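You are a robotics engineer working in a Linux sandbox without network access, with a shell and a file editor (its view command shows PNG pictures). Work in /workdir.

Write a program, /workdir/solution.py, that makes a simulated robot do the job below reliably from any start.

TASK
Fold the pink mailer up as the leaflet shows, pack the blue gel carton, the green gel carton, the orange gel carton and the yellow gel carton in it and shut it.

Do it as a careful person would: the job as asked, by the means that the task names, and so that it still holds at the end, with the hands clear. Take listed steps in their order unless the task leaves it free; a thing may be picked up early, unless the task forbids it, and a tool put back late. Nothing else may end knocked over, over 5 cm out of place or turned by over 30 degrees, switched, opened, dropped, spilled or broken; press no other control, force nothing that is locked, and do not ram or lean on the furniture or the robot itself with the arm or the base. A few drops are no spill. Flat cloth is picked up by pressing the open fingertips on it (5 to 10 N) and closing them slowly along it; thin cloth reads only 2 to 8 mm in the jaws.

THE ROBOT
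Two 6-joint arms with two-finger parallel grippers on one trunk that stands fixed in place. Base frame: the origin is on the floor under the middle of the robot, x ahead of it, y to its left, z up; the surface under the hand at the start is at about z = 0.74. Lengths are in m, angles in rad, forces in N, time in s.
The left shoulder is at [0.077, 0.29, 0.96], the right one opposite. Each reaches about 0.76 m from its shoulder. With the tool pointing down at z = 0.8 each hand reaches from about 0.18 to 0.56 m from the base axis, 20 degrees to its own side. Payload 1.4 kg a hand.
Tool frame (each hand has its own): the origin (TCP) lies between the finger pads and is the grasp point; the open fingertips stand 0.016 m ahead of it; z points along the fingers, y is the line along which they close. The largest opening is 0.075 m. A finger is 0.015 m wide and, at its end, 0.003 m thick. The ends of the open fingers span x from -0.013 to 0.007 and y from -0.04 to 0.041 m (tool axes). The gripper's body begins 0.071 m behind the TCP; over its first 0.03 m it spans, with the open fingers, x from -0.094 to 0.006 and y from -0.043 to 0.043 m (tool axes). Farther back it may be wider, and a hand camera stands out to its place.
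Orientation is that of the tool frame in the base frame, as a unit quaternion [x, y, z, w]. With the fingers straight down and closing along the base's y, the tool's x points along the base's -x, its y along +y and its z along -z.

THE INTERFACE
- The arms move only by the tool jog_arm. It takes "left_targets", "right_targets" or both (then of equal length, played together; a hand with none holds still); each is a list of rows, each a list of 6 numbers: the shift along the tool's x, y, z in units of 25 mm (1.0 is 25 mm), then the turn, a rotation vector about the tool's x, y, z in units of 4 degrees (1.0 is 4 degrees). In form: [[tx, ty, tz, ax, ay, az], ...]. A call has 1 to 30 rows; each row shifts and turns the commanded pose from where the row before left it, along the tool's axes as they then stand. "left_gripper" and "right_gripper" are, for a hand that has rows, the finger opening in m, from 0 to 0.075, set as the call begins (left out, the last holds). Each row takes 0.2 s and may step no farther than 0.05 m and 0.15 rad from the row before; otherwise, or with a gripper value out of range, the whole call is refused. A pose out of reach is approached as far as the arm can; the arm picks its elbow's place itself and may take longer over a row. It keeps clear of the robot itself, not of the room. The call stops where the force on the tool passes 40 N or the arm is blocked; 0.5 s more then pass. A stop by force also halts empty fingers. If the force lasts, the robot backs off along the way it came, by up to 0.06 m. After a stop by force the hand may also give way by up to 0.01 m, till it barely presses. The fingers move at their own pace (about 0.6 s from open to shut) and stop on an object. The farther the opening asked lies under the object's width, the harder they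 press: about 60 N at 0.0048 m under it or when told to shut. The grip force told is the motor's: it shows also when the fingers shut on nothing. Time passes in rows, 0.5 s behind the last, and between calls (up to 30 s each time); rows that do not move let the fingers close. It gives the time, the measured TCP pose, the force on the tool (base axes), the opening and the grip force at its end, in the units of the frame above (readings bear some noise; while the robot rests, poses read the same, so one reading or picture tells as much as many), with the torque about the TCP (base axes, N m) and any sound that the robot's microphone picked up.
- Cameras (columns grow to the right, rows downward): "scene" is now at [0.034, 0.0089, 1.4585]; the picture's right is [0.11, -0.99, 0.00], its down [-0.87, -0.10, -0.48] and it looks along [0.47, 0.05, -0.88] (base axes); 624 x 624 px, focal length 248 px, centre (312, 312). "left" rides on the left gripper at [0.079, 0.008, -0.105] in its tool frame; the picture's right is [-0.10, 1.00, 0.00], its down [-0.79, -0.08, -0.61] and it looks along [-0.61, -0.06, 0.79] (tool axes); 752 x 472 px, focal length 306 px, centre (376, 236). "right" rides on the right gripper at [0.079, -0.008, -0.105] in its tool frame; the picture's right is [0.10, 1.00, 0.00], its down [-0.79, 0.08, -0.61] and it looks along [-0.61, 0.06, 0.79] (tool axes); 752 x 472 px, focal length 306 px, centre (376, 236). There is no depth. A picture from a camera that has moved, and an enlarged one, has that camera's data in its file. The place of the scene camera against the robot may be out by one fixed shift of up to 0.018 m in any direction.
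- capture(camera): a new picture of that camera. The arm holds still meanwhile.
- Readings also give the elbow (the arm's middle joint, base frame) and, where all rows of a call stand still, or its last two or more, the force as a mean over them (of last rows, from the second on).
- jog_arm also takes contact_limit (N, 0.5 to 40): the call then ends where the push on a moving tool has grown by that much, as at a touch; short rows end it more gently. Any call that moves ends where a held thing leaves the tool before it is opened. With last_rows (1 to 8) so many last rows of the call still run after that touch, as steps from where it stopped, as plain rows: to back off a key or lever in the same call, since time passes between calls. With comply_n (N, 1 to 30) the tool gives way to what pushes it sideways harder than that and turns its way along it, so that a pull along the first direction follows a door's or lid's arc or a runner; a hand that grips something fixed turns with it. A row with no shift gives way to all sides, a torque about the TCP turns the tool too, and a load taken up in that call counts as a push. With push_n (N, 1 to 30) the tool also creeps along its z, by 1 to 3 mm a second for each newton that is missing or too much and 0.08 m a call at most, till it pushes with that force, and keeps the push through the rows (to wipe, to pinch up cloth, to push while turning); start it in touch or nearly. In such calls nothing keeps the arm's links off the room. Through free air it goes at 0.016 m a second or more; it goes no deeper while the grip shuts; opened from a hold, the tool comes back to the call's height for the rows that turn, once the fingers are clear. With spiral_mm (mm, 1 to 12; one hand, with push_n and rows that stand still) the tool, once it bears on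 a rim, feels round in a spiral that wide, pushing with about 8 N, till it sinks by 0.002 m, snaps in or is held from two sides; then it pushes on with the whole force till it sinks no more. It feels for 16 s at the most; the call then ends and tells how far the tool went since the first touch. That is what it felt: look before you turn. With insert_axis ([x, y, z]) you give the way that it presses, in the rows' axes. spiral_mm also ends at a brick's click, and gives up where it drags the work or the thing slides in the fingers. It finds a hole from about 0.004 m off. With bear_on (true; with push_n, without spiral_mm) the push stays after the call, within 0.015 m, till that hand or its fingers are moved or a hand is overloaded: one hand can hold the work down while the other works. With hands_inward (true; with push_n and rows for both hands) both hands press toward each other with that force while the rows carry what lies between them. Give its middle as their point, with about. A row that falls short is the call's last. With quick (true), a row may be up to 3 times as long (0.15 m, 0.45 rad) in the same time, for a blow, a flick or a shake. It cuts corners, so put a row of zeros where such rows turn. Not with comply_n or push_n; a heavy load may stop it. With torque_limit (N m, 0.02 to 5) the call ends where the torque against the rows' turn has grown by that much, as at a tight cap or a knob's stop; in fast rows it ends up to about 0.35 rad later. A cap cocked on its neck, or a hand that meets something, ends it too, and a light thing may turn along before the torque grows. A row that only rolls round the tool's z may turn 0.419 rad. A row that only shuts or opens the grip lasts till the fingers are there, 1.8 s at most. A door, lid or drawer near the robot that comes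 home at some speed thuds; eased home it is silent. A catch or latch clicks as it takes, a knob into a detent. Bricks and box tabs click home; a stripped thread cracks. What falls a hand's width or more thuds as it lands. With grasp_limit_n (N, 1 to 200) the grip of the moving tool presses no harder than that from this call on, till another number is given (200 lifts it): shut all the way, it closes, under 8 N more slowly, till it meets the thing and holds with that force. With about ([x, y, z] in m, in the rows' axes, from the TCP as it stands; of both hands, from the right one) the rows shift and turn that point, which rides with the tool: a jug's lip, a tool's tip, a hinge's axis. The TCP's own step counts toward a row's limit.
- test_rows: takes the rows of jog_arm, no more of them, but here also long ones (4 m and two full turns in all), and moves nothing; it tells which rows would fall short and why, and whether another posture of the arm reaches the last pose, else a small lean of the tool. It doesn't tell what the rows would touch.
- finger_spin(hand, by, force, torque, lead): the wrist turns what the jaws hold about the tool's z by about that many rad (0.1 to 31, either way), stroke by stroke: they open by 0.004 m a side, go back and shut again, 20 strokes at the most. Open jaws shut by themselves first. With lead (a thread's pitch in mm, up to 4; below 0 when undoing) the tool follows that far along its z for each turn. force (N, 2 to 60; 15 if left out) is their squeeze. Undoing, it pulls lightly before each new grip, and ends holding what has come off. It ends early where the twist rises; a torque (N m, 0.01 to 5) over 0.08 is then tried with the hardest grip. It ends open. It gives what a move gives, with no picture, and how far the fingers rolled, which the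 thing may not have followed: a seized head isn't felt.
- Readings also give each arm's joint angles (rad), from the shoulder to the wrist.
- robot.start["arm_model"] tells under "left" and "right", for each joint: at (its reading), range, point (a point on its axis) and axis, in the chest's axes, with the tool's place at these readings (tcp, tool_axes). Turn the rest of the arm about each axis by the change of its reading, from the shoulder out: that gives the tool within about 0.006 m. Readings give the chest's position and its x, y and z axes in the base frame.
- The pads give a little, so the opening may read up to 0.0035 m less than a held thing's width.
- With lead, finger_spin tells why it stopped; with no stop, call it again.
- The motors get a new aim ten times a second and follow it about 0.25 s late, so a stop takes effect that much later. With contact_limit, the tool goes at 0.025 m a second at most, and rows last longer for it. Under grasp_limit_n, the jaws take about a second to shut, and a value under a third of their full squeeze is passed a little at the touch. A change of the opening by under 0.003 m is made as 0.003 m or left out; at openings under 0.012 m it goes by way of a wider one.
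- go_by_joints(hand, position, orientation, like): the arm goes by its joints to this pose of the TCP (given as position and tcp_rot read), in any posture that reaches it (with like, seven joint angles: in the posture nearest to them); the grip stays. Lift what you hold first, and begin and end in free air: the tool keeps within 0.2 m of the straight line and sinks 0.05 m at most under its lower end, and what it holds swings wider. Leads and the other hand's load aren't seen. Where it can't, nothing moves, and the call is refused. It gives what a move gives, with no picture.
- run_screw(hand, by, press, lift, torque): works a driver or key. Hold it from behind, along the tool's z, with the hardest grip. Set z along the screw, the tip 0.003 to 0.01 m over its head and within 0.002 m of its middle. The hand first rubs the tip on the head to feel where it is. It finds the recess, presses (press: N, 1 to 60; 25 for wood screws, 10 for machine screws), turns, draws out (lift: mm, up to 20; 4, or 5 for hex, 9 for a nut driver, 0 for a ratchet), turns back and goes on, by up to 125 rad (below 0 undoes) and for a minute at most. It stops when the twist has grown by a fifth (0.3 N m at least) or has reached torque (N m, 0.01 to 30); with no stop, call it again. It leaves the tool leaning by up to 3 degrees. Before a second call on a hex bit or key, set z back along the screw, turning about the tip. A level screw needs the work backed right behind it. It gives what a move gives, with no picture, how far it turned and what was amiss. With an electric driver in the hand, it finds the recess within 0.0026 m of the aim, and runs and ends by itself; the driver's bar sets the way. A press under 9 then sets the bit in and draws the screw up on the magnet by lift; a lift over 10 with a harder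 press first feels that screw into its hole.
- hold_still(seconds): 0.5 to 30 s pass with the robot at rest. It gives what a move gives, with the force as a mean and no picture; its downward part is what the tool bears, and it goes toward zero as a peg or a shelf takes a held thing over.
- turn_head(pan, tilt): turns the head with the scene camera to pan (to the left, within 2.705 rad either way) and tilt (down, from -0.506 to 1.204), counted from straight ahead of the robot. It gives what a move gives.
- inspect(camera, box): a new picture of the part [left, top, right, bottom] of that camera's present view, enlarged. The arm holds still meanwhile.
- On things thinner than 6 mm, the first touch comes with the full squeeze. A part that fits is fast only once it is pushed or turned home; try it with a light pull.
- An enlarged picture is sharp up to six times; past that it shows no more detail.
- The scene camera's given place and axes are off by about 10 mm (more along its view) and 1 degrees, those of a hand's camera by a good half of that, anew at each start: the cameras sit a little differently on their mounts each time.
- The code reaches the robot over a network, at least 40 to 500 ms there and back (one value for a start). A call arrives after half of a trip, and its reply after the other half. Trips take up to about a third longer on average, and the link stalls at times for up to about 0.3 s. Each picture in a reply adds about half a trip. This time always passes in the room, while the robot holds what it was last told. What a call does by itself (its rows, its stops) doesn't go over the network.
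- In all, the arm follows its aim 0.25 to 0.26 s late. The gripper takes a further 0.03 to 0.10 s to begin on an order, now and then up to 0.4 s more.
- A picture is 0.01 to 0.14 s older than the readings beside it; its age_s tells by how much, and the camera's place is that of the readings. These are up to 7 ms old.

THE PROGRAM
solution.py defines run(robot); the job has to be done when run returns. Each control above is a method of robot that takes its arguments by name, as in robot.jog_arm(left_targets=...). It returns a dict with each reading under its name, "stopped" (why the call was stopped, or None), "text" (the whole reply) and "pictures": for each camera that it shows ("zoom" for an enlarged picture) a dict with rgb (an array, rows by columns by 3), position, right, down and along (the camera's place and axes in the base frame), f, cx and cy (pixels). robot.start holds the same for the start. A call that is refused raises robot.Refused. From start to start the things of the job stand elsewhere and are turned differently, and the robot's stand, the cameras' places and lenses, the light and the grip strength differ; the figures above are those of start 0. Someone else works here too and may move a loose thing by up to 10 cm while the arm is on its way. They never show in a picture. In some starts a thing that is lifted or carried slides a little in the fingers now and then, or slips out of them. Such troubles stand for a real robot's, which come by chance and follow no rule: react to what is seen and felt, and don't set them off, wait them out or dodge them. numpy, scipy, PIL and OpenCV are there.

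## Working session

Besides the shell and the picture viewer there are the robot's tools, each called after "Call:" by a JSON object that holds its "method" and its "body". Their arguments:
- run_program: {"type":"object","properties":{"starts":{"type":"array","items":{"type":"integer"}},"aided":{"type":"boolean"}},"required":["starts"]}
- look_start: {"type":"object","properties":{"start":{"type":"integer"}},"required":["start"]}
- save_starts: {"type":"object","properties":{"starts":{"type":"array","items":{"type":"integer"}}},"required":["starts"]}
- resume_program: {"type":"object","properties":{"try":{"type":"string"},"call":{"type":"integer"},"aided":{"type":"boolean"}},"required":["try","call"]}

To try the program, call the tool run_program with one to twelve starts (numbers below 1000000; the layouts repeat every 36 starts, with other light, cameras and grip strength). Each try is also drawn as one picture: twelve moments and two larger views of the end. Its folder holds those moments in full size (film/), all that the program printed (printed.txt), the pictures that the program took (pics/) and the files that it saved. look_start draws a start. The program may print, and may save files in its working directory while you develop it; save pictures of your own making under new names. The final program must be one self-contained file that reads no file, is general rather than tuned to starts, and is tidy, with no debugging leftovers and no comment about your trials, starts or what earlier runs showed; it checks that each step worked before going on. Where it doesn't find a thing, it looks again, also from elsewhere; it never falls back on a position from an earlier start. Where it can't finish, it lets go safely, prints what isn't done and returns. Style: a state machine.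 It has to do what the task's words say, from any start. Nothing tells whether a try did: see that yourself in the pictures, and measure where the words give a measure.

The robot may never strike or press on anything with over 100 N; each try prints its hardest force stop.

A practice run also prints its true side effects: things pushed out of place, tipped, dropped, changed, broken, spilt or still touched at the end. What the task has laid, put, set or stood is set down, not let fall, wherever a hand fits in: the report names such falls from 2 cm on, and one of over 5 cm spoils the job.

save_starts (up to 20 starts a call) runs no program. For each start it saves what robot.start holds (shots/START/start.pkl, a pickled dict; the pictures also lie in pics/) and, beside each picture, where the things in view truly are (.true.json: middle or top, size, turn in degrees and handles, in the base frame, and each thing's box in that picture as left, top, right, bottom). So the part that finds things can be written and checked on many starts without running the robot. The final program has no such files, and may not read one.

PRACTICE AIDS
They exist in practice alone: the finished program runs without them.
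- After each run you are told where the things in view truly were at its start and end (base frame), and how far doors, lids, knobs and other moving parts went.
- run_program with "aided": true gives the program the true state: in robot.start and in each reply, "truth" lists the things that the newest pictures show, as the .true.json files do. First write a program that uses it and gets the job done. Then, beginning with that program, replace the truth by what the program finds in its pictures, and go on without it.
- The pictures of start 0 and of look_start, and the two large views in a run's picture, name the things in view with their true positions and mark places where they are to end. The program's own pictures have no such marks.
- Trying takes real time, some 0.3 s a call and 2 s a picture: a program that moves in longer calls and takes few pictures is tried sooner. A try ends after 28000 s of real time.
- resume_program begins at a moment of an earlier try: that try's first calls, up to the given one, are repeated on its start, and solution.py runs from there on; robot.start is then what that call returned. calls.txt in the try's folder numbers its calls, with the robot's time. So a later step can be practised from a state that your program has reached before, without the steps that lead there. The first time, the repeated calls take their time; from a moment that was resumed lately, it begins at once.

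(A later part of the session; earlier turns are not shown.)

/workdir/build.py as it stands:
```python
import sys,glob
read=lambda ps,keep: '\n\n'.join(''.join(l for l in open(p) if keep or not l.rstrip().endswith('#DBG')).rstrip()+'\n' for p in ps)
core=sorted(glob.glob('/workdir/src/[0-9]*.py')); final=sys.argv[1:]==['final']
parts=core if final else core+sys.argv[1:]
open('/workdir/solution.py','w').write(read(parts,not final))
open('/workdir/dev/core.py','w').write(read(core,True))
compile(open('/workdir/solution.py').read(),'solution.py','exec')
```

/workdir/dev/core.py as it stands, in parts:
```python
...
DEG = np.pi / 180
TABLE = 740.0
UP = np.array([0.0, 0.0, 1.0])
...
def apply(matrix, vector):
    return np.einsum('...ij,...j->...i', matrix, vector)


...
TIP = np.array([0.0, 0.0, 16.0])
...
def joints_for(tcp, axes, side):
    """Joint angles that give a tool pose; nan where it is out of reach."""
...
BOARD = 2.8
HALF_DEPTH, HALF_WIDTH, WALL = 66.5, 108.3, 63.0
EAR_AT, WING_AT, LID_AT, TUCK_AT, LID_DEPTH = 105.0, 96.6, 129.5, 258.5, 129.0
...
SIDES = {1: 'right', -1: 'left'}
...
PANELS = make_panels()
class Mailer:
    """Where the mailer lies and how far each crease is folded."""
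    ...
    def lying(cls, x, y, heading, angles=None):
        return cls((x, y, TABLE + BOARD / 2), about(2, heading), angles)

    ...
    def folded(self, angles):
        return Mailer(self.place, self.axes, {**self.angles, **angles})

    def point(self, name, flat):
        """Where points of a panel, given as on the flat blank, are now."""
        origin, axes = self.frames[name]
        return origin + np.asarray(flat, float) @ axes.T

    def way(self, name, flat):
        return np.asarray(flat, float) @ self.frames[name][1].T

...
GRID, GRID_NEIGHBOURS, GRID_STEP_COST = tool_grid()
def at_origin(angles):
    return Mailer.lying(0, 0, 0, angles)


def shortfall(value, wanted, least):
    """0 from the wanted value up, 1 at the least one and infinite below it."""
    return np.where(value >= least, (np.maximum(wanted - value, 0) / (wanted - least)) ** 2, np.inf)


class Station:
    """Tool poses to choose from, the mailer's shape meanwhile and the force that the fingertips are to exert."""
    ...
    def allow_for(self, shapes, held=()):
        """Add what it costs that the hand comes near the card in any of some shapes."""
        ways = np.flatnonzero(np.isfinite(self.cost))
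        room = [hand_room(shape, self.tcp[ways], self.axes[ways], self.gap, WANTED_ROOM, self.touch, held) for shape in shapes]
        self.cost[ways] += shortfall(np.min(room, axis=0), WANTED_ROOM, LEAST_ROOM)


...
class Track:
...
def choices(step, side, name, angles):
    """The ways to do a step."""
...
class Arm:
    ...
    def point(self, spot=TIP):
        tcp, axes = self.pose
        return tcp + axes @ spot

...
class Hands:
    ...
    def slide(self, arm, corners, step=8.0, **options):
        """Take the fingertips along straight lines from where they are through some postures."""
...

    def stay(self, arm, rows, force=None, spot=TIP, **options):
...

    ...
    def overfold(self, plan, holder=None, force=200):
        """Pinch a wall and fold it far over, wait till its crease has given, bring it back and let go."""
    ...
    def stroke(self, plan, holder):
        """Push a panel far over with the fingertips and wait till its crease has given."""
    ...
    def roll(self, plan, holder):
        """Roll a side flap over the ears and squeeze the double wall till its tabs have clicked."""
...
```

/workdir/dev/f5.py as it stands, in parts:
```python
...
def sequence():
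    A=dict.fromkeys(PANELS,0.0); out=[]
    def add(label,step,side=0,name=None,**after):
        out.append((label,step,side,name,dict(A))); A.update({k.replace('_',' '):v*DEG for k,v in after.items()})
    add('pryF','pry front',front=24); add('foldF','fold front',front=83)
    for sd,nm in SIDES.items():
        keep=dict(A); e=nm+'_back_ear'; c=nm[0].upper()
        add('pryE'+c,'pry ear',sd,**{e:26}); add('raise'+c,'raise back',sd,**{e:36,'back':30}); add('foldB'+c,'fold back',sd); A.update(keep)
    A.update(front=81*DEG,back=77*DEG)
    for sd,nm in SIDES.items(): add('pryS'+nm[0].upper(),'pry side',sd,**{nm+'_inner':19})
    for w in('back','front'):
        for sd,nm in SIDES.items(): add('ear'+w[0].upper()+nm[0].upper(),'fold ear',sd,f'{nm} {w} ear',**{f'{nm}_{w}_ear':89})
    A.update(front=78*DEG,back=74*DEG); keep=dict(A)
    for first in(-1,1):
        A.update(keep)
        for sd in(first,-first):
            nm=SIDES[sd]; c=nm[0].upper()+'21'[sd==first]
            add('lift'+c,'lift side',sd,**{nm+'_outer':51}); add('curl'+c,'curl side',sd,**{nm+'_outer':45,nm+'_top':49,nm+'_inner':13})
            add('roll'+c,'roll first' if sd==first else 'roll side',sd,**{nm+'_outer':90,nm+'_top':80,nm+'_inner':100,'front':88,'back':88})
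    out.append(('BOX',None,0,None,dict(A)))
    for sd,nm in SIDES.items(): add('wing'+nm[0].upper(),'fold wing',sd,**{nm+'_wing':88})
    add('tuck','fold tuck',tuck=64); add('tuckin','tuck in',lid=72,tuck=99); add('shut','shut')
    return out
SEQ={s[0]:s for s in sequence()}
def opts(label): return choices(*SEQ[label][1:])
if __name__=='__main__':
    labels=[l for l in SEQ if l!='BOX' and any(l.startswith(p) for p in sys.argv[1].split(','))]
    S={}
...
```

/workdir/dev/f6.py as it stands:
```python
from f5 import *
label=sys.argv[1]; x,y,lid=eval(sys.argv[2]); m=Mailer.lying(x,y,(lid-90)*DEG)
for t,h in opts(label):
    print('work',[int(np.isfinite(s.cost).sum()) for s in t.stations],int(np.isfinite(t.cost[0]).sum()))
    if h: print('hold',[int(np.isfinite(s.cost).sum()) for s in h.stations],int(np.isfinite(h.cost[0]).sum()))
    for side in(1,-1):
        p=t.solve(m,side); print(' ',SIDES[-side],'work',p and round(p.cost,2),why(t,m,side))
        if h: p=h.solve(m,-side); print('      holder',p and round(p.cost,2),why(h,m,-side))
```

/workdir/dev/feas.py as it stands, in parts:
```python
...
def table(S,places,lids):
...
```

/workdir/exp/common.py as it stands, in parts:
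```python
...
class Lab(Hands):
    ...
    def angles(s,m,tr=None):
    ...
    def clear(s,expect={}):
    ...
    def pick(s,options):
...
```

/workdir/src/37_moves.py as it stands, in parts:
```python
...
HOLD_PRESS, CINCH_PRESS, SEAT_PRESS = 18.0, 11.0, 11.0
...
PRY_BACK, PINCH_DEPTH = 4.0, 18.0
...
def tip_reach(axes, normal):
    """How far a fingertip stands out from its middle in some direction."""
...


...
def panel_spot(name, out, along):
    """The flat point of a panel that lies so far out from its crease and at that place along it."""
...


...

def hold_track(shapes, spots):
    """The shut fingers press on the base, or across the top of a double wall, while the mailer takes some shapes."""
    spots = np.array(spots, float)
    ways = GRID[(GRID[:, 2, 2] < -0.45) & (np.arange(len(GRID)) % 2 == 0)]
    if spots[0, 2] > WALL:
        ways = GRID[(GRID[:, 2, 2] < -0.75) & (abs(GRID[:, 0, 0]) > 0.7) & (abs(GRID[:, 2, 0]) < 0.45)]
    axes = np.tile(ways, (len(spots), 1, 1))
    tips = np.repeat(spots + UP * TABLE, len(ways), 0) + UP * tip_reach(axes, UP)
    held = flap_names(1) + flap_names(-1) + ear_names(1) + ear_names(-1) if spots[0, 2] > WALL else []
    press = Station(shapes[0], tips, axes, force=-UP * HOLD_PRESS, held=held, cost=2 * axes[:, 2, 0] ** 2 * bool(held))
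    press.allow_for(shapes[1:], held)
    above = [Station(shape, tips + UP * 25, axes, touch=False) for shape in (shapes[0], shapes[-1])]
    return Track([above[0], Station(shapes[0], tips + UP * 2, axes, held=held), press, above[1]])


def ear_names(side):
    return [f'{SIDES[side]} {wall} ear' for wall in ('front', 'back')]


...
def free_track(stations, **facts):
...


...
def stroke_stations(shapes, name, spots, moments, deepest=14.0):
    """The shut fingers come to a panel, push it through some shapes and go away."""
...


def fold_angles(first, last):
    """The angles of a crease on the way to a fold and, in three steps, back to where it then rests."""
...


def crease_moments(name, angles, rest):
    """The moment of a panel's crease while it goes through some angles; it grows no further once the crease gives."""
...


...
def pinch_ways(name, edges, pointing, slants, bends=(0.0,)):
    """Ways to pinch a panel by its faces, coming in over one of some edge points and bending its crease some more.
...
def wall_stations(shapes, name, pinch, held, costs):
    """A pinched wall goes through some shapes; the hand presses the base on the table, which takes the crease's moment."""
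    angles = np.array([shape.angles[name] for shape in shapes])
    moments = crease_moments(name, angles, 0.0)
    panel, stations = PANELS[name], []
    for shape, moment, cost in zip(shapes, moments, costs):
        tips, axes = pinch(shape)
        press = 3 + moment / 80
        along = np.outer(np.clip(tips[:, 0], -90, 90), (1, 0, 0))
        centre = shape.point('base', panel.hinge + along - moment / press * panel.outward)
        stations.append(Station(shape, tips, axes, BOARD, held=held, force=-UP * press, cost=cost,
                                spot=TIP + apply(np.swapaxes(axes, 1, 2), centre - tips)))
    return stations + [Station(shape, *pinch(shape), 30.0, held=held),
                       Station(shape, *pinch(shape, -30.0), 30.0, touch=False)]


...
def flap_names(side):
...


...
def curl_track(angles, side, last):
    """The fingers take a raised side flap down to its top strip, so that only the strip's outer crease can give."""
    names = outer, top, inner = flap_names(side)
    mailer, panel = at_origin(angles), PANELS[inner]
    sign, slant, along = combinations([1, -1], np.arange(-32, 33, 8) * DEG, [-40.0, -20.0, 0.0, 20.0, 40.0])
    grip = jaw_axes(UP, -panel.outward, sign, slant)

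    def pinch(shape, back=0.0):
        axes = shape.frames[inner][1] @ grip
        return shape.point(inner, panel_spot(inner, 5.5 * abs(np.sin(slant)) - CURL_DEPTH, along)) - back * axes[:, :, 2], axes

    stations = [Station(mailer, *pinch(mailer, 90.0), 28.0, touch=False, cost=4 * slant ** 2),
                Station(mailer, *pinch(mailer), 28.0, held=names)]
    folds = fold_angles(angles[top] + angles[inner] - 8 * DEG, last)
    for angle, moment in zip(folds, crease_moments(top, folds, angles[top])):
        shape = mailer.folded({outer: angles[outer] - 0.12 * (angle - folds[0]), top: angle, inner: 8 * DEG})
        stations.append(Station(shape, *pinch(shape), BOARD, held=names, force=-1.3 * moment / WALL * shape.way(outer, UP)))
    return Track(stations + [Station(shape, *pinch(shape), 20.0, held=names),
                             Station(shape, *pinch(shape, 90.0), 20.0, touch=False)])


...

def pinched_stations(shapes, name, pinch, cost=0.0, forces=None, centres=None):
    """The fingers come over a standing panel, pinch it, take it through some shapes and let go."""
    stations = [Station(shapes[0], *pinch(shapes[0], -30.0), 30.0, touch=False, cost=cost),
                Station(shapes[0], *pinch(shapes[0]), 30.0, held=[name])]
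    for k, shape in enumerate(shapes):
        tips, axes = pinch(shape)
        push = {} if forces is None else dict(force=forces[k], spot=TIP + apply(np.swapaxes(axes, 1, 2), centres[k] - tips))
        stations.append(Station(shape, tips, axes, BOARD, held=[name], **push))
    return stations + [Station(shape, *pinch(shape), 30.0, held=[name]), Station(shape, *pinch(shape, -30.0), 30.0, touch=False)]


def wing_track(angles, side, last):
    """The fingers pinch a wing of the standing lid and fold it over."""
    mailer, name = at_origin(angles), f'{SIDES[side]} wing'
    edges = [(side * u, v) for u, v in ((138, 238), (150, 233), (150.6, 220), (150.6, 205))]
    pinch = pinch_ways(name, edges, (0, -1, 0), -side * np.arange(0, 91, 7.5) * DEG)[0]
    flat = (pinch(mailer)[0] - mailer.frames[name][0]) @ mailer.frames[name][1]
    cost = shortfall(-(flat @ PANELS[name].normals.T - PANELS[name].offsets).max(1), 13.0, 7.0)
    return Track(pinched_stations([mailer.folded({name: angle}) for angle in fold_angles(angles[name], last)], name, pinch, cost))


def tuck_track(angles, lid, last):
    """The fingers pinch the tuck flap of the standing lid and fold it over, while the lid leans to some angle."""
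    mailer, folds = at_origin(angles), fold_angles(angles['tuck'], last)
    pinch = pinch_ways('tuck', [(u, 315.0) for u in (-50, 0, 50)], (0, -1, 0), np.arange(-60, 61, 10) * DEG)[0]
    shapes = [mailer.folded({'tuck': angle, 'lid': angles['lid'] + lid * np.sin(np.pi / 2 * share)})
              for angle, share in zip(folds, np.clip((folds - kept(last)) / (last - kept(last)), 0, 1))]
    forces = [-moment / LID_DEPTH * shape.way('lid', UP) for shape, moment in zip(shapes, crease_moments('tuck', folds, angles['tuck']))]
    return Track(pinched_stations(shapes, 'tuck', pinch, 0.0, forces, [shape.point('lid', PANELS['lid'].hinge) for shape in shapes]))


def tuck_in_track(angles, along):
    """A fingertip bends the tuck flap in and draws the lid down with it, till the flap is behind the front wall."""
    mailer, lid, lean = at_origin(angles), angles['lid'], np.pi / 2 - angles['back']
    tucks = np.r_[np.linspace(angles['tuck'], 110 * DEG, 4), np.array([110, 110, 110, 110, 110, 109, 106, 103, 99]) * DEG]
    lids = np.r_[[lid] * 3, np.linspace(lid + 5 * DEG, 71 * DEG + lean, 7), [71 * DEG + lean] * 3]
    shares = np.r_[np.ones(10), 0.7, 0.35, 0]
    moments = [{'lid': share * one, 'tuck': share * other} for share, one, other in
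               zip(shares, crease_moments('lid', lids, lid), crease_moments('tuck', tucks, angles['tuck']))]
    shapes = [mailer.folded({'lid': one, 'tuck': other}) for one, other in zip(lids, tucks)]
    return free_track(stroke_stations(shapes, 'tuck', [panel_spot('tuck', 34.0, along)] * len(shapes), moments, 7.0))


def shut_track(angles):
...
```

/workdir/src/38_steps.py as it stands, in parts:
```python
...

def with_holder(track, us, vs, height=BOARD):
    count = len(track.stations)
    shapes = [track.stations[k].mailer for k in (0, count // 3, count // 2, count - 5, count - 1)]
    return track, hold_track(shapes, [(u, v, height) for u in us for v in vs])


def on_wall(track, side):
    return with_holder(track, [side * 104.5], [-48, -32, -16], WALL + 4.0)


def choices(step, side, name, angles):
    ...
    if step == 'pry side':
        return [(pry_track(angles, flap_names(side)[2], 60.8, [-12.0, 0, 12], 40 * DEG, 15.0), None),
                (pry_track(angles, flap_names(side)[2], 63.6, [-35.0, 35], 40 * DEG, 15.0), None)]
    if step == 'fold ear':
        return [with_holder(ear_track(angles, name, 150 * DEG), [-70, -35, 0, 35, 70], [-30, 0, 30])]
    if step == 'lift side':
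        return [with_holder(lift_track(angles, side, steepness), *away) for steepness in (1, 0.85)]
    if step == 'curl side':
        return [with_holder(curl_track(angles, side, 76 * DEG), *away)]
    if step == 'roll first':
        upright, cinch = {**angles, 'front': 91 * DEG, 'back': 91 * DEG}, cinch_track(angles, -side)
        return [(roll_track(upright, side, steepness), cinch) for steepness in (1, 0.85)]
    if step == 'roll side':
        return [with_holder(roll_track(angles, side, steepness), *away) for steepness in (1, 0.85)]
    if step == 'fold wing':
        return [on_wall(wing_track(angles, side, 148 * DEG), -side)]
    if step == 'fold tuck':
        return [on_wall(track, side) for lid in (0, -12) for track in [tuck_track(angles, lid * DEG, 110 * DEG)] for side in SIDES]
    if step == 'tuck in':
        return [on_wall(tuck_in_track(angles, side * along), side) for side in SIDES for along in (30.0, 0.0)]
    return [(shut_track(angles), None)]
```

```bash
cd /workdir && python3 - <<'EOF'
import re
p='src/37_moves.py'; s=open(p).read()
# holder
a=s.index('def hold_track'); b=s.index('def ear_names')
s=s[:a]+'''def hold_track(shapes, spots, press=HOLD_PRESS):
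    """The shut fingers press on the base, or on the top of a double wall, while the mailer takes some shapes."""
    spots = np.array(spots, float)
    ways, held = GRID[(GRID[:, 2, 2] < -0.45) & (np.arange(len(GRID)) % 2 == 0)], []
    if spots[0, 2] > WALL:
        side = int(np.sign(spots[0, 0]))
        ways, held = GRID[(GRID[:, 2, 2] < -0.6) & (abs(GRID[:, 0, 0]) < 0.35)], flap_names(side) + ear_names(side)
    axes = np.tile(ways, (len(spots), 1, 1))
    tips = np.repeat(spots + UP * TABLE, len(ways), 0) + UP * tip_reach(axes, UP)
    pressing = Station(shapes[0], tips, axes, force=-UP * press, held=held, cost=axes[:, 0, 2] ** 2 * bool(held))
    pressing.allow_for(shapes[1:], held)
    away = UP * 12 - 25 * axes[:, :, 2] if held else UP * 25
    above = [Station(shape, tips + away, axes, touch=False) for shape in (shapes[0], shapes[-1])]
    return Track([above[0], Station(shapes[0], tips + UP * 2, axes, held=held), pressing, above[1]])


'''+s[b:]
# curl without holder
s=s.replace('''        stations.append(Station(shape, *pinch(shape), BOARD, held=names, force=-1.3 * moment / WALL * shape.way(outer, UP)))
''','''        tips, axes = pinch(shape)
        foot = shape.point(outer, panel_spot(outer, np.zeros(len(along)), along))
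        stations.append(Station(shape, tips, axes, BOARD, held=names, spot=TIP + apply(np.swapaxes(axes, 1, 2), foot - tips),
                                force=-UP * 1.3 * moment / (WALL * np.cos(shape.angles[outer]))))
''')
a=s.index('def pinched_stations'); b=s.index('def tuck_in_track')
s=s[:a]+'''def wing_track(angles, side, last):
    """The shut fingers push a wing of the standing lid over; the lid gives way a little meanwhile."""
    mailer, name = at_origin(angles), f'{SIDES[side]} wing'
    folds = fold_angles(angles[name], last)
    moments = crease_moments(name, folds, angles[name])
    leans = 10 * DEG * np.cos(folds) * moments / moments.max()
    shapes = [mailer.folded({name: angle, 'lid': angles['lid'] + lean}) for angle, lean in zip(folds, leans)]
    return free_track(stroke_stations(shapes, name, [panel_spot(name, 42.0, 190.0)] * len(folds), [{name: m} for m in moments]))


def tuck_track(angles, last):
    """The fingers pinch the tuck flap of the standing lid and fold it over, pressing the mailer on the table."""
    mailer, folds, stations = at_origin(angles), fold_angles(angles['tuck'], last), []
    ways = [pinch_ways('tuck', [(side * u, v) for u, v in ((40, 315), (71, 315), (83, 311.5), (90, 303.5), (92.4, 293))],
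                       (0, -1, 0), -side * np.arange(0, 91, 10) * DEG)[0] for side in SIDES]

    def pinch(shape, depth=PINCH_DEPTH):
        return [np.concatenate(parts) for parts in zip(*(way(shape, depth) for way in ways))]

    flat = (pinch(mailer)[0] - mailer.frames['tuck'][0]) @ mailer.frames['tuck'][1]
    cost = shortfall(-(flat @ PANELS['tuck'].normals.T - PANELS['tuck'].offsets).max(1), 13.0, 7.0)
    for angle, moment in zip(folds, crease_moments('tuck', folds, angles['tuck'])):
        shape = mailer.folded({'tuck': angle, 'lid': angles['lid'] + moment / 34 * DEG})
        tips, axes = pinch(shape)
        centre = shape.point('tuck', panel_spot('tuck', 0 * flat[:, 0], flat[:, 0])) - (0, moment / 5, 0)
        stations.append(Station(shape, tips, axes, BOARD, held=['tuck'], force=np.array([0, moment / 2 / LID_DEPTH, -5]),
                                spot=TIP + apply(np.swapaxes(axes, 1, 2), centre - tips)))
    return Track([Station(mailer, *pinch(mailer, -30.0), 30.0, touch=False, cost=cost), Station(mailer, *pinch(mailer), 30.0, held=['tuck'])]
                 + stations + [Station(shape, *pinch(shape), 30.0, held=['tuck']), Station(shape, *pinch(shape, -30.0), 30.0, touch=False)])


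'''+s[b:]
open(p,'w').write(s)
p='src/38_steps.py'; s=open(p).read()
s=s.replace('''def with_holder(track, us, vs, height=BOARD):''','''def with_holder(track, us, vs, height=BOARD, press=HOLD_PRESS):''').replace("for u in us for v in vs])","for u in us for v in vs], press)")
s=s.replace("[side * 104.5], [-48, -32, -16], WALL + 4.0)","[side * 105.5], [-45, -25, -5, 15], WALL + 4.0, 24.0)")
s=s.replace("[with_holder(curl_track(angles, side, 76 * DEG), *away)]","[(curl_track(angles, side, 76 * DEG), None)]")
s=s.replace("[on_wall(wing_track(angles, side, 148 * DEG), -side)]","[with_holder(wing_track(angles, side, 148 * DEG), [-35 * side, 0, 35 * side, 70 * side], [-30, 0, 30])]")
s=s.replace("[on_wall(track, side) for lid in (0, -12) for track in [tuck_track(angles, lid * DEG, 110 * DEG)] for side in SIDES]","[(tuck_track(angles, 110 * DEG), None)]")
s=s.replace("for along in (30.0, 0.0)]","for along in (50.0, 25.0)]")
open(p,'w').write(s)
p='dev/f5.py'; s=open(p).read()
s=s.replace("""    for sd,nm in SIDES.items(): add('wing'+nm[0].upper(),'fold wing',sd,**{nm+'_wing':88})
    add('tuck','fold tuck',tuck=64); add(""","""    add('tuck','fold tuck',tuck=64)
    for sd,nm in SIDES.items(): add('wing'+nm[0].upper(),'fold wing',sd,**{nm+'_wing':88})
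    out.append(('BOX2',None,0,None,dict(A)))
    add(""").replace("l!='BOX'","l[:3]!='BOX'")
open(p,'w').write(s)
EOF
python3 build.py; cd dev; python3 f5.py curl,wing,tuck,shut "[(320,0),(380,0),(420,0),(340,100),(400,100)]" "[-20,0,20]"
```

```text
curlL1 0.0s [31]; curlR2 0.0s [19]; curlR1 0.0s [31]; curlL2 0.0s [19]; tuck 0.0s [132]; wingR 0.7s [906]; wingL 0.7s [906]; tuckin 2.1s [1825, 1809, 1825, 1809]; shut 0.3s [1858]; 
                    curlL1  curlR2  curlR1  curlL2    tuck   wingR   wingL  tuckin    shut
 320    0 lid -20    0.01L    -       -      0.04L    -       -      0.00L    -      0.00R 1.6s
 320    0 lid   0    0.02L    -      0.02R    -       -      0.11R   0.11L    -      0.00R 1.2s
 320    0 lid  20     -      0.04R   0.01R    -       -      0.00R    -       -      0.00R 1.6s
 380    0 lid -20    0.01L    -      0.02R   0.02L    -       -      0.08L   0.29R   0.00R 1.9s
 380    0 lid   0    0.00L   0.02R   0.00R   0.02L    -      0.17R   0.17L   0.56R   0.00R 2.0s
 380    0 lid  20    0.02L   0.02R   0.01R    -       -      0.08R    -      0.29L   0.00R 1.9s
 420    0 lid -20    0.01L   0.03R   0.03R   0.02L    -       -      0.12L   0.30R   0.00R 2.4s
 420    0 lid   0    0.01L   0.02R   0.01R   0.02L    -      0.20R   0.20L   0.48R   0.00R 1.9s
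 420    0 lid  20    0.03L   0.02R   0.01R   0.03L    -      0.12R    -      0.30L   0.00R 2.4s
 340  100 lid -20    0.01L    -       -      0.02L    -       -      0.05L   0.47R   0.00R 3.2s
 340  100 lid   0    0.01L   0.25R   0.03R   0.24L    -       -      0.10L    -      0.00R 1.8s
 340  100 lid  20     -      0.02R   0.01R    -       -      0.09R    -       -      0.00R 2.2s
 400  100 lid -20    0.01L   0.05L   0.03L   0.02L    -       -      0.08L   0.38R   0.00R 2.2s
 400  100 lid   0    0.01L   0.04R   0.04R   0.02L    -      0.36R   0.12L   0.41L   0.00R 2.4s
 400  100 lid  20    0.00L   0.02R   0.01R   0.07L    -      0.12R   0.65L   0.42L   0.00R 1.9s
```

```bash
cd /workdir/dev; for p in "(400,100,0)" "(380,0,0)" "(400,0,30)"; do python3 f6.py tuck "$p"; done; python3 f5.py tuck "[(340,0),(400,0),(450,0),(340,100),(400,100),(450,100),(400,200)]" "[-45,-30,0,30,45,60]" | grep -v tuckin | cut -c1-36 | paste - - - - - -
```

```text
work [148, 188, 182, 174, 172, 172, 172, 172, 172, 170, 168, 170, 170, 174, 170, 192] 132
  left work None 1/1 43/43 43/43 66/66 70/70 74/74 77/77 80/80 20/20 j3 j3 j3 83/83 78/78 78/78 70/70
  right work None 22/22 21/21 21/21 33/33 37/37 52/52 60/60 69/69 53/53 j3 j3 4/4 74/74 62/62 62/62 61/61
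work [148, 188, 182, 174, 172, 172, 172, 172, 172, 170, 168, 170, 170, 174, 170, 192] 132
  left work None 40/40 52/52 52/52 60/60 64/64 67/67 71/71 75/75 16/16 j3 j3 j3 77/77 73/73 73/73 68/68
  right work None 40/40 52/52 52/52 60/60 64/64 67/67 71/71 75/75 16/16 j3 j3 j3 77/77 73/73 73/73 68/68
work [148, 188, 182, 174, 172, 172, 172, 172, 172, 170, 168, 170, 170, 174, 170, 192] 132
  left work None 31/31 33/33 33/33 36/36 37/37 37/37 36/36 48/48 17/15 j3 j3 j3 43/43 42/42 42/42 33/33
  right work None far far far 61/61 75/75 83/83 86/86 95/95 75/59 j3 j3 j3 99/99 88/88 88/88 79/79
 340    0 lid -45     -      0.40R 1	 340    0 lid -30     -      0.34R 1	 340    0 lid   0     -       -    0	 340    0 lid  30     -      0.34L 1	 340    0 lid  45     -      0.40L 1	 340    0 lid  60     -      0.39L 1
 400    0 lid -45     -      0.32R 1	 400    0 lid -30     -      0.33R 2	 400    0 lid   0     -      0.48R 1	 400    0 lid  30     -      0.33L 2	 400    0 lid  45     -      0.32L 1	 400    0 lid  60     -      0.36L 2
 450    0 lid -45     -      0.27R 2	 450    0 lid -30     -      0.33R 2	 450    0 lid   0     -      0.49R 1	 450    0 lid  30     -      0.33L 2	 450    0 lid  45     -      0.27L 2	 450    0 lid  60     -      0.59L 1
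 340  100 lid -45     -      0.43R 1	 340  100 lid -30     -      0.37R 1	 340  100 lid   0     -       -    0	 340  100 lid  30     -      0.36L 2	 340  100 lid  45     -      0.38L 1	 340  100 lid  60     -      0.39L 1
 400  100 lid -45     -      0.36R 0	 400  100 lid -30     -      0.36R 0	 400  100 lid   0     -      0.41L 1	 400  100 lid  30     -      0.31L 1	 400  100 lid  45     -      0.35L 1	 400  100 lid  60     -      0.28L 1
 450  100 lid -45     -      0.35R 1	 450  100 lid -30     -      0.31L 2	 450  100 lid   0     -      0.35R 2	 450  100 lid  30     -      0.36L 1	 450  100 lid  45     -      0.31R 2	 450  100 lid  60     -      0.31L 1
 400  200 lid -45     -      0.39R 0	 400  200 lid -30     -      0.36R 0	 400  200 lid   0     -      0.48R 1	 400  200 lid  30     -      0.41L 1	 400  200 lid  45     -      0.44L 1	 400  200 lid  60     -      1.02R 0
```

```bash
cd /workdir/dev; cat > t6.py <<'EOF'
from f5 import *
t=opts('tuck')[0][0]; m=Mailer.lying(*eval(sys.argv[1])[:2],(eval(sys.argv[1])[2]-90)*DEG)
ok=np.isfinite(t.cost[0]).reshape(2,2,10,5); print(ok.sum((0,3)))
for side in(1,-1):
  for w in np.flatnonzero(np.isfinite(t.cost[0])):
    i=np.unravel_index(w,(2,2,10,5))
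    if i[2] in(6,9) and i[3]==3 or i[2]==9 and i[3]==4:
        print(side,[int(x) for x in i],[ (joints_for(s.tcp[w]@m.axes.T+m.place*(1,1,0),m.axes@s.axes[w],side)/DEG).round() for s in(t.stations[2],t.stations[10])])
print([round(s.mailer.angles['tuck']/DEG) for s in t.stations])
EOF
python3 t6.py "(420,0,0)"
```

```text
[[ 6  6  8 10 10 10  9  3  2  2]
 [ 6  6  8 10 10 10  9  3  2  2]]
1 [0, 0, 6, 3] [array([ -49.,   nan,   nan,   nan,   33., -155.]), array([-62.,  nan,  nan,  nan,  53.,  51.])]
1 [0, 0, 9, 3] [array([ -52.,   nan,   nan,   nan,   38., -178.]), array([-59.,  nan,  nan,  nan,  31.,  65.])]
1 [0, 0, 9, 4] [array([ -52.,   nan,   nan,   nan,   38., -178.]), array([-58.,  nan,  nan,  nan,  32.,  65.])]
1 [0, 1, 6, 3] [array([-52.,  nan,  nan,  nan,  31.,  23.]), array([ -59.,   nan,   nan,   nan,   57., -131.])]
1 [1, 0, 6, 3] [array([  -6.,   39.,   81.,   52.,  -60., -102.]), array([  -8.,   53.,  132., -115.,  -53.,  -85.])]
1 [1, 1, 6, 3] [array([-12.,  36.,  69.,  58., -58.,  68.]), array([ -18.,   60.,  142., -129.,  -43.,  101.])]
1 [1, 1, 9, 3] [array([ -6.,  34., 108., -52., -84.,  -2.]), array([ -8.,  47., 135., -91., -82., 115.])]
1 [1, 1, 9, 4] [array([ -6.,  35., 109., -54., -84.,  -2.]), array([ -7.,  46., 133., -89., -83., 115.])]
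-1 [0, 0, 6, 3] [array([ 12.,  36.,  69.,  58.,  58., -68.]), array([  18.,   60.,  142., -129.,   43., -101.])]
-1 [0, 0, 9, 3] [array([  6.,  34., 108., -52.,  84.,   2.]), array([   8.,   47.,  135.,  -91.,   82., -115.])]
-1 [0, 0, 9, 4] [array([  6.,  35., 109., -54.,  84.,   2.]), array([   7.,   46.,  133.,  -89.,   83., -115.])]
-1 [0, 1, 6, 3] [array([  6.,  39.,  81.,  52.,  60., 102.]), array([   8.,   53.,  132., -115.,   53.,   85.])]
-1 [1, 0, 6, 3] [array([ 52.,  nan,  nan,  nan, -31., -23.]), array([ 59.,  nan,  nan,  nan, -57., 131.])]
-1 [1, 1, 6, 3] [array([ 49.,  nan,  nan,  nan, -33., 155.]), array([ 62.,  nan,  nan,  nan, -53., -51.])]
-1 [1, 1, 9, 3] [array([ 52.,  nan,  nan,  nan, -38., 178.]), array([ 59.,  nan,  nan,  nan, -31., -65.])]
-1 [1, 1, 9, 4] [array([ 52.,  nan,  nan,  nan, -38., 178.]), array([ 58.,  nan,  nan,  nan, -32., -65.])]
[0, 0, 0, 14, 28, 41, 55, 69, 82, 96, 110, 95, 79, 64, 64, 64]
```

```bash
cd /workdir; sed -i 's/tuck_track(angles, 110 \* DEG)/tuck_track(angles, 84 * DEG)/' src/38_steps.py; sed -i "s/'fold tuck',tuck=64/'fold tuck',tuck=47/" dev/f5.py; sed -i "s/any(l.startswith(p) for p in sys.argv\[1\].split(','))/any(re.match(p,l) for p in sys.argv[1].split(','))/" dev/f5.py; python3 build.py; cd dev;  python3 f5.py 'tuck$' "[(340,0),(400,0),(450,0),(340,100),(400,100),(450,100),(400,200)]" "[-45,-20,0,20,45,60]" | tail -n +3 | cut -c1-27 | paste - - - - - -; python3 f5.py 'wing,tuckin' "[(400,0),(400,100)]" "[-20,0,20]"
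```

```text
 340    0 lid -45     -    	 340    0 lid -20     -    	 340    0 lid   0     -    	 340    0 lid  20     -    	 340    0 lid  45     -    	 340    0 lid  60     -    
 400    0 lid -45    0.01R 	 400    0 lid -20     -    	 400    0 lid   0     -    	 400    0 lid  20     -    	 400    0 lid  45    0.01L 	 400    0 lid  60    0.02L 
 450    0 lid -45    0.00R 	 450    0 lid -20     -    	 450    0 lid   0    0.04L 	 450    0 lid  20     -    	 450    0 lid  45    0.00L 	 450    0 lid  60    0.01L 
 340  100 lid -45     -    	 340  100 lid -20     -    	 340  100 lid   0     -    	 340  100 lid  20    0.08R 	 340  100 lid  45     -    	 340  100 lid  60     -    
 400  100 lid -45    0.01R 	 400  100 lid -20    0.02R 	 400  100 lid   0    0.13R 	 400  100 lid  20     -    	 400  100 lid  45    0.06L 	 400  100 lid  60    0.04L 
 450  100 lid -45    0.00R 	 450  100 lid -20    0.05R 	 450  100 lid   0    0.06R 	 450  100 lid  20     -    	 450  100 lid  45    0.04L 	 450  100 lid  60    0.02L 
 400  200 lid -45    0.03R 	 400  200 lid -20    0.01R 	 400  200 lid   0    0.07R 	 400  200 lid  20     -    	 400  200 lid  45     -    	 400  200 lid  60     -    
wingR 0.6s [899]; wingL 0.6s [899]; tuckin 2.1s [1610, 1586, 1610, 1586]; 
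                     wingR   wingL  tuckin
 400    0 lid -20     -      0.02L   0.29R 1.5s
 400    0 lid   0    0.08R   0.08L   0.48R 1.6s
 400    0 lid  20    0.02R    -      0.29L 1.5s
 400  100 lid -20     -      0.08L   0.38R 1.6s
 400  100 lid   0     -      0.10L   0.41L 2.2s
 400  100 lid  20    0.12R   0.26L   0.42L 1.1s
```

```bash
cd /workdir; cat > exp/a.py <<'EOF'
def steps(lab):
    C=lambda step,sd=0,n=None:lab.pick(choices(step,sd,n,lab.mailer.angles))
    lab.clear({'front':88,'back':89,'right outer':90,'right top':80,'right inner':99,'left inner':19,'right front ear':90,'left front ear':75,'right back ear':90,'left back ear':75})
    lab.quiet=('at','touch','hold','pinch','off')
    for n in ear_names(-1):
        lab.stroke(*C('fold ear',-1,n)); lab.clear({n:89})
    sd=-1; o,tp,n=flap_names(sd)
    lab.stroke(*C('lift side',sd)); lab.clear({o:51,tp:0,n:19})
    lab.quiet=('touch','hold')
    lab.overfold(C('curl side',sd)[0],None,35); lab.clear({o:46,tp:49,n:13})
    print(lab.roll(*C('roll side',sd))); lab.clear({n:99,tp:80,o:90})
def run(robot):
    lab=Lab(robot)
    for arm in lab.body.arms:
        arm.opening=max(arm.gap,20)
        if not lab.mock: t,R=arm.pose; lab.stay(arm,2,grasp_limit_n=200); lab.slide(arm,[joints_for(t+UP*(75 if arm.side<0 else 50),R,arm.side)])
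    try: steps(lab)
    except Trouble as e: print('TROUBLE',e)
EOF
python3 build.py exp/common.py exp/a.py; python3 dev/mock.py 7 @378,0,0 | cut -c1-150 | grep -v "^ "; head -c 2500 runs/047_start7/printed.txt | cut -c1-170
```

```text
seen [378.   0.] lid 0.0 front=88 back=89 RfrontE=90 RbackE=90 Router=90 Rtop=80 Rinner=99 LfrontE=75 LbackE=75 Linner=19 guessed 10 t 7.6000000000000
plan left cost 0.00 tip [-125.6  -19.4   34.5] z [ 5.4  2.2 -8.1] x [-4.4 -7.5 -5. ]
plan right cost 0.00 tip [ 70.  -30.    2.5] z [-1.8  1.  -9.8] x [ 9.8  0.1 -1.8]
seen [378.   0.] lid 0.0 front=88 back=89 RfrontE=90 RbackE=90 Router=90 Rtop=80 Rinner=99 LfrontE=89 LbackE=75 Linner=19 guessed 1 t 71.3999999999999
plan left cost 0.32 tip [-123.5   18.2   33.7] z [ 8.4  2.2 -5. ] x [ 2.8 -9.6  0.5]
plan right cost 0.00 tip [ 70.  -30.    2.5] z [-1.8  1.  -9.8] x [ 9.8  0.1 -1.8]
seen [378.   0.] lid 0.0 front=88 back=89 RfrontE=90 RbackE=90 Router=90 Rtop=80 Rinner=99 LfrontE=89 LbackE=89 Linner=19 guessed 1 t 139.800000000000
plan left cost 0.00 tip [-227.8  -30.     3.3] z [ 7.8  1.4 -6.1] x [ 1.1 -9.9 -0.9]
plan right cost 0.00 tip [ 70.  -30.    2.5] z [-1.8  1.  -9.8] x [ 9.8  0.1 -1.8]
seen [378.   0.] lid 0.0 front=88 back=89 RfrontE=90 RbackE=90 Router=90 Rtop=80 Rinner=99 LfrontE=89 LbackE=89 Louter=51 Linner=19 guessed 3 t 217.7
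plan left cost 0.02 tip [-149.4  -40.    50.3] z [ 3.3  2.8 -9. ] x [ 0.9 -9.6 -2.6]
seen [378.   0.] lid 0.0 front=88 back=89 RfrontE=90 RbackE=90 Router=90 Rtop=80 Rinner=99 LfrontE=89 LbackE=89 Louter=46 Ltop=49 Linner=13 guessed 3 
plan left cost 0.00 tip [-160.3  -30.    69. ] z [ 7.6  2.8 -5.9] x [ 2.2 -9.6 -1.7]
plan right cost 0.39 tip [ 20.  -30.    4.6] z [-5.9  0.  -8.1] x [ 8.1  0.  -5.9]
False
seen [378.   0.] lid 0.0 front=88 back=89 RfrontE=90 RbackE=90 Router=90 Rtop=80 Rinner=99 LfrontE=89 LbackE=89 Louter=90 Ltop=80 Linner=99 guessed 3 
start 7 sim 349 calls 164 cpu 7.3
start gap 18.2 0.1 z 10.3 {'outer wall': 89.9, 'inner wall': 109.6, 'wall top': 69.3}
squeezed gap 8.4 50.0 z 20.0 {'outer wall': 90.1, 'inner wall': 110.6, 'wall top': 69.5}
6 gap 9.1 8.3 z 20.3 {'outer wall': 90.0, 'inner wall': 110.4, 'wall top': 69.6}
   SOUND t1077 heard: click, click [("right joints allow a turn about the tool's z of", [1.396, -2.793]), ('heard', 'click, click')]
press 10 gap 9.5 4.3 z 9.7 {'outer wall': 89.7, 'inner wall': 100.0, 'wall top': 80.3}
press 15 gap 9.5 4.5 z 5.4 {'outer wall': 90.1, 'inner wall': 99.9, 'wall top': 80.4}
press 20 gap 9.5 4.0 z 4.8 {'outer wall': 90.0, 'inner wall': 99.9, 'wall top': 80.4}
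open gap 18.2 0.1 z 8.2 {'outer wall': 89.6, 'inner wall': 98.9, 'wall top': 80.3}
squeezed gap 8.4 49.8 z 19.8 {'outer wall': 90.0, 'inner wall': 99.5, 'wall top': 80.9}
12 gap 9.1 12.9 z 19.8 {'outer wall': 90.0, 'inner wall': 99.5, 'wall top': 80.9}
press 16 gap 9.1 13.1 z 12.0 {'outer wall': 90.0, 'inner wall': 99.5, 'wall top': 80.9}
Traceback (most recent call last):
  File "solution.py", line 1400, in run
    lab.slide(arm,[joints_for(t+UP*10*(1-f),R,arm.side)],force=-UP*F*f); lab.stay(arm,3,-UP*F*f); show('press %.0f'%(F*f))
    ~~~~~~~~~^^^^^^^^^^^^^^^^^^^^^^^^^^^^^^^^^^^^^^^^^^^^^^^^^^^^^^^^^^
  File "solution.py", line 1130, in slide
    self.body.move(arm, straight([arm.aim, *corners], arm.side, step)[0], **options)
    ~~~~~~~~~~~~~~^^^^^^^^^^^^^^^^^^^^^^^^^^^^^^^^^^^^^^^^^^^^^^^^^^^^^^^^^^^^^^^^^^
  File "solution.py", line 1026, in move
    self.send({arm: arm.commands(np.atleast_2d(path), force, spot)}, **options)
    ~~~~~~~~~^^^^^^^^^^^^^^^^^^^^^^^^^^^^^^^^^^^^^^^^^^^^^^^^^^^^^^^^^^^^^^^^^^
  File "solution.py", line 1067, in send
    raise Trouble(f"the arm was stopped: {stopped or self.reply['text']}")
<run_path>.Trouble: the arm was stopped: t: 1103.2
left_position: [0.3784, 0.0622, 0.8048]
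left_tcp_rot: [0.667, -0.66, 0.22, 0.266]
left_wrist_force: [-0.1, -0.2, -0.1]
left_ft_torque: [0.02, 0.04, -0.01]
left_finger_gap: 0.0319
left_finger_force: 0.2
left_joint angles: [0.288, 0.62, 0.0, 2.1, 0.255, 0.881, 1.929]
left_elbow: [0.226, 0.251, 1.1751]
right_position: [0.3408, -0.1029, 0.7598]
right_tcp_rot: [-0.01, 0.982, 0.018, 0.189]
right_wrist_force: [2.4, 1.4, 15.9]
right_ft_torque: [-0.
```

Call:
{"method": "resume_program", "body": {"try": "047_start7", "call": 489, "aided": true}}

```text
start 7: the program ran to its end; ended at 1506 s after 175 calls; force stops 0; side effects: box is still touched; box left side is still touched; box left roll is still touched; box left inner is still touched; picture: runs/048_start7/film.png
truly, at the start (base frame, m): pink mailer middle [0.402, -0.069, 0.741], turned -71.0 degrees; blue gel carton middle [0.419, -0.454, 0.766], turned -90.0 degrees; pink mailer inside top [0.406, -0.068, 0.743], turned -71.0 degrees; green gel carton middle [0.489, -0.457, 0.766], turned -95.0 degrees; orange gel carton middle [0.559, -0.461, 0.766], turned -92.0 degrees; yellow gel carton middle [0.629, -0.465, 0.766], turned -96.0 degrees; pink mailer front wall middle [0.309, -0.1, 0.741], turned to 0.0 degrees (shut 90.0, open 0.0); pink mailer left front ear middle [0.267, 0.028, 0.741], turned to -0.0 degrees (shut 90.0, open 0.0); pink mailer left outer wall middle [0.357, 0.064, 0.741], turned to 0.0 degrees (shut 90.0, open 0.0); pink mailer left wall top middle [0.346, 0.097, 0.741], turned to 0.0 degrees (shut 90.0, open 0.0); pink mailer left inner wall middle [0.335, 0.129, 0.741], turned to 0.0 degrees (shut 90.0, open 0.0); pink mailer right front ear middle [0.353, -0.227, 0.741], turned to -0.0 degrees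 (shut 90.0, open 0.0); pink mailer back wall middle [0.495, -0.038, 0.741], turned to -0.0 degrees (shut 90.0, open 0.0); pink mailer left back ear middle [0.451, 0.09, 0.741], turned to 0.0 degrees (shut 90.0, open 0.0); pink mailer right outer wall middle [0.446, -0.202, 0.741], turned to 0.0 degrees (shut 90.0, open 0.0); pink mailer right wall top middle [0.458, -0.235, 0.741], turned to 0.0 degrees (shut 90.0, open 0.0)
truly, at the end (base frame, m): pink mailer middle [0.378, -0.002, 0.741], turned -90.0 degrees; pink mailer inside top [0.382, -0.002, 0.743], turned -90.0 degrees; pink mailer left wall top middle [0.377, 0.116, 0.805], turned to 76.3 degrees (shut 90.0, open 0.0); pink mailer left inner wall middle [0.377, 0.083, 0.8], turned to 36.7 degrees (shut 90.0, open 0.0); pink mailer left front ear middle [0.34, 0.103, 0.773], turned to 88.4 degrees (shut 90.0, open 0.0); pink mailer front wall middle [0.311, -0.003, 0.773], turned to 88.0 degrees (shut 90.0, open 0.0); pink mailer left outer wall middle [0.377, 0.113, 0.772], turned to 77.5 degrees (shut 90.0, open 0.0); pink mailer right inner wall middle [0.379, -0.104, 0.775], turned to 98.6 degrees (shut 90.0, open 0.0); pink mailer left back ear middle [0.414, 0.104, 0.772], turned to 88.7 degrees (shut 90.0, open 0.0); pink mailer right outer wall middle [0.379, -0.111, 0.773], turned to 89.6 degrees (shut 90.0, open 0.0); pink mailer right wall top middle [0.379, -0.107, 0.805], turned to 80.6 degrees (shut 90.0, open 0.0); pink mailer back wall middle [0.445, -0.002, 0.773], turned to 89.1 degrees (shut 90.0, open 0.0); pink mailer left lid wing middle [0.446, 0.119, 0.871], turned to 0.3 degrees (shut 90.0, open 0.0); pink mailer lid middle [0.447, -0.002, 0.869], turned to -0.5 degrees (shut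 90.0, open 0.0); pink mailer right lid wing middle [0.448, -0.122, 0.871], turned to 0.9 degrees (shut 90.0, open 0.0); pink mailer tuck flap middle [0.449, -0.002, 0.962], turned to 0.0 degrees (shut 90.0, open 0.0)
truly, parts that move: pink mailer front wall turns from 90 (shut) to 0 (open) degrees: 0 at the start, 0 to 88 on the way, 88 at the end; pink mailer left front ear turns from 90 (shut) to 0 (open) degrees: -0 at the start, -0 to 152.8 on the way, 88.4 at the end; pink mailer left outer wall turns from 90 (shut) to 0 (open) degrees: 0 at the start, 0 to 90.4 on the way, 77.5 at the end; pink mailer left wall top turns from 90 (shut) to 0 (open) degrees: 0 at the start, 0 to 79 on the way, 76.3 at the end; pink mailer left inner wall turns from 90 (shut) to 0 (open) degrees: 0 at the start, 0 to 36.7 on the way, 36.7 at the end; pink mailer right front ear turns from 90 (shut) to 0 (open) degrees: -0 at the start, -0 to 89.8 on the way, 89.6 at the end; pink mailer back wall turns from 90 (shut) to 0 (open) degrees: -0 at the start, -0 to 89.1 on the way, 89.1 at the end; pink mailer left back ear turns from 90 (shut) to 0 (open) degrees: 0 at the start, 0 to 152 on the way, 88.7 at the end
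1296.7
plan left cost 0.00 tip [-227.9  -30.     3.3] z [ 7.8  1.4 -6.1] x [ 1.1 -9.9 -0.9]
plan right cost 0.00 tip [ 70.  -30.    2.5] z [-1.8  1.  -9.8] x [ 9.8  0.1 -1.8]
 held    l t1370 gap 0.0 lag 1 0 -1 rot -0 0 -0 F 1 1 -1 | LbackE=91 Louter=89 Ltop=8 Linner=32 | moved 1 -0 -0 -0
seen [381.  -1.] lid 0.0 front=88 back=89 RfrontE=90 RbackE=90 Router=90 Rtop=81 Rinner=99 LfrontE=91 LbackE=91 Louter=51 Linner=19 guessed 3 t 1404.1
plan left cost 0.02 tip [-149.4  -40.    50.3] z [ 3.3  2.8 -9. ] x [ 0.9 -9.6 -2.6]
 pinch   l t1416 gap 2.7 lag 0 -1 -1 rot -0 0 0 F -1 -0 1 | Ltop=7 Linner=13 | moved 0 0 1 0
 at 4    l t1420 gap 3.0 lag -5 -2 -4 rot -0 1 0 F -1 -1 -1 | Louter=42 Ltop=36 Linner=18 | moved -1 1 1 1
 at 6    l t1423 gap 3.0 lag -4 -2 -4 rot -0 0 0 F 1 -1 1 | Louter=38 Ltop=62 | moved -1 0 1 1
 at 7    l t1425 gap 3.0 lag -2 -1 -4 rot -0 0 0 F 1 -0 -0 | Louter=37 Ltop=74 | moved -1 0 1 1
 held    l t1435 gap 2.7 lag -2 -1 -4 rot -0 0 0 F 1 -0 -1 | Ltop=76 Linner=16 | moved -1 -1 1 1
 at 11   l t1439 gap 2.7 lag -0 -3 -1 rot -0 0 -0 F 0 0 -0 | Louter=44 Ltop=44 Linner=10 | moved 1 -3 1 1
 off     l t1444 gap 19.8 lag 0 -1 -0 rot -0 0 0 F -0 -0 3 | Linner=16 | moved 1 -3 -0 1
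seen [378.  -2.] lid 0.0 front=88 back=89 RfrontE=90 RbackE=90 Router=90 Rtop=81 Rinner=99 LfrontE=91 LbackE=90 Louter=46 Ltop=49 Linner=13 guessed 3 t 1449.0
plan left cost 0.00 tip [-160.3  -30.    69. ] z [ 7.6  2.8 -5.9] x [ 2.2 -9.6 -1.7]
plan right cost 0.49 tip [ 20.  -30.    4.6] z [-5.9  0.  -8.1] x [ 8.1  0.  -5.9]
 at 2    l t1486 gap 43.7 lag -0 -4 -2 rot -0 0 0 F 2 0 -1 | Louter=44 Ltop=44 Linner=16 | moved 0 0 -0 1
 at 3    l t1490 gap 43.7 lag 1 1 1 rot 0 -0 -0 F 2 1 -1 | Louter=57 Linner=19 | moved 0 0 -0 1
 at 4    l t1493 gap 43.7 lag -0 -1 -1 rot -0 0 0 F 2 1 -1 | Louter=68 Ltop=45 Linner=20 | moved 0 0 -0 1
 at 5    l t1495 gap 43.7 lag 1 -2 -1 rot -0 -0 -0 F 1 0 -0 | Louter=78 Ltop=44 | moved 0 0 -0 1
 at 6    l t1496 gap 40.7 lag 5 -0 3 rot 0 -1 -0 F 1 0 -0 | Louter=88 | moved 0 0 -0 1
 at 7    l t1500 gap 43.7 lag 2 2 3 rot 1 -0 0 F 1 0 -4 | Louter=90 Ltop=50 Linner=22 | moved 0 0 -0 1
 at 8    l t1502 gap 43.3 lag 2 3 8 rot 1 -1 -0 F 1 1 -9 | Ltop=59 Linner=25 | moved 0 0 -0 1
 at 9    l t1504 gap 43.7 lag -9 3 9 rot 1 2 -0 F 1 2 -15 | LfrontE=89 LbackE=90 Louter=78 Ltop=79 Linner=33 | moved 0 0 -0 1
 at 10   l t1506 gap 41.4 lag -11 2 20 rot 1 2 -0 F 5 5 -31 | LfrontE=88 LbackE=89 Ltop=76 Linner=37 | moved 0 0 -0 1
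TROUBLE the side wall is stuck
```

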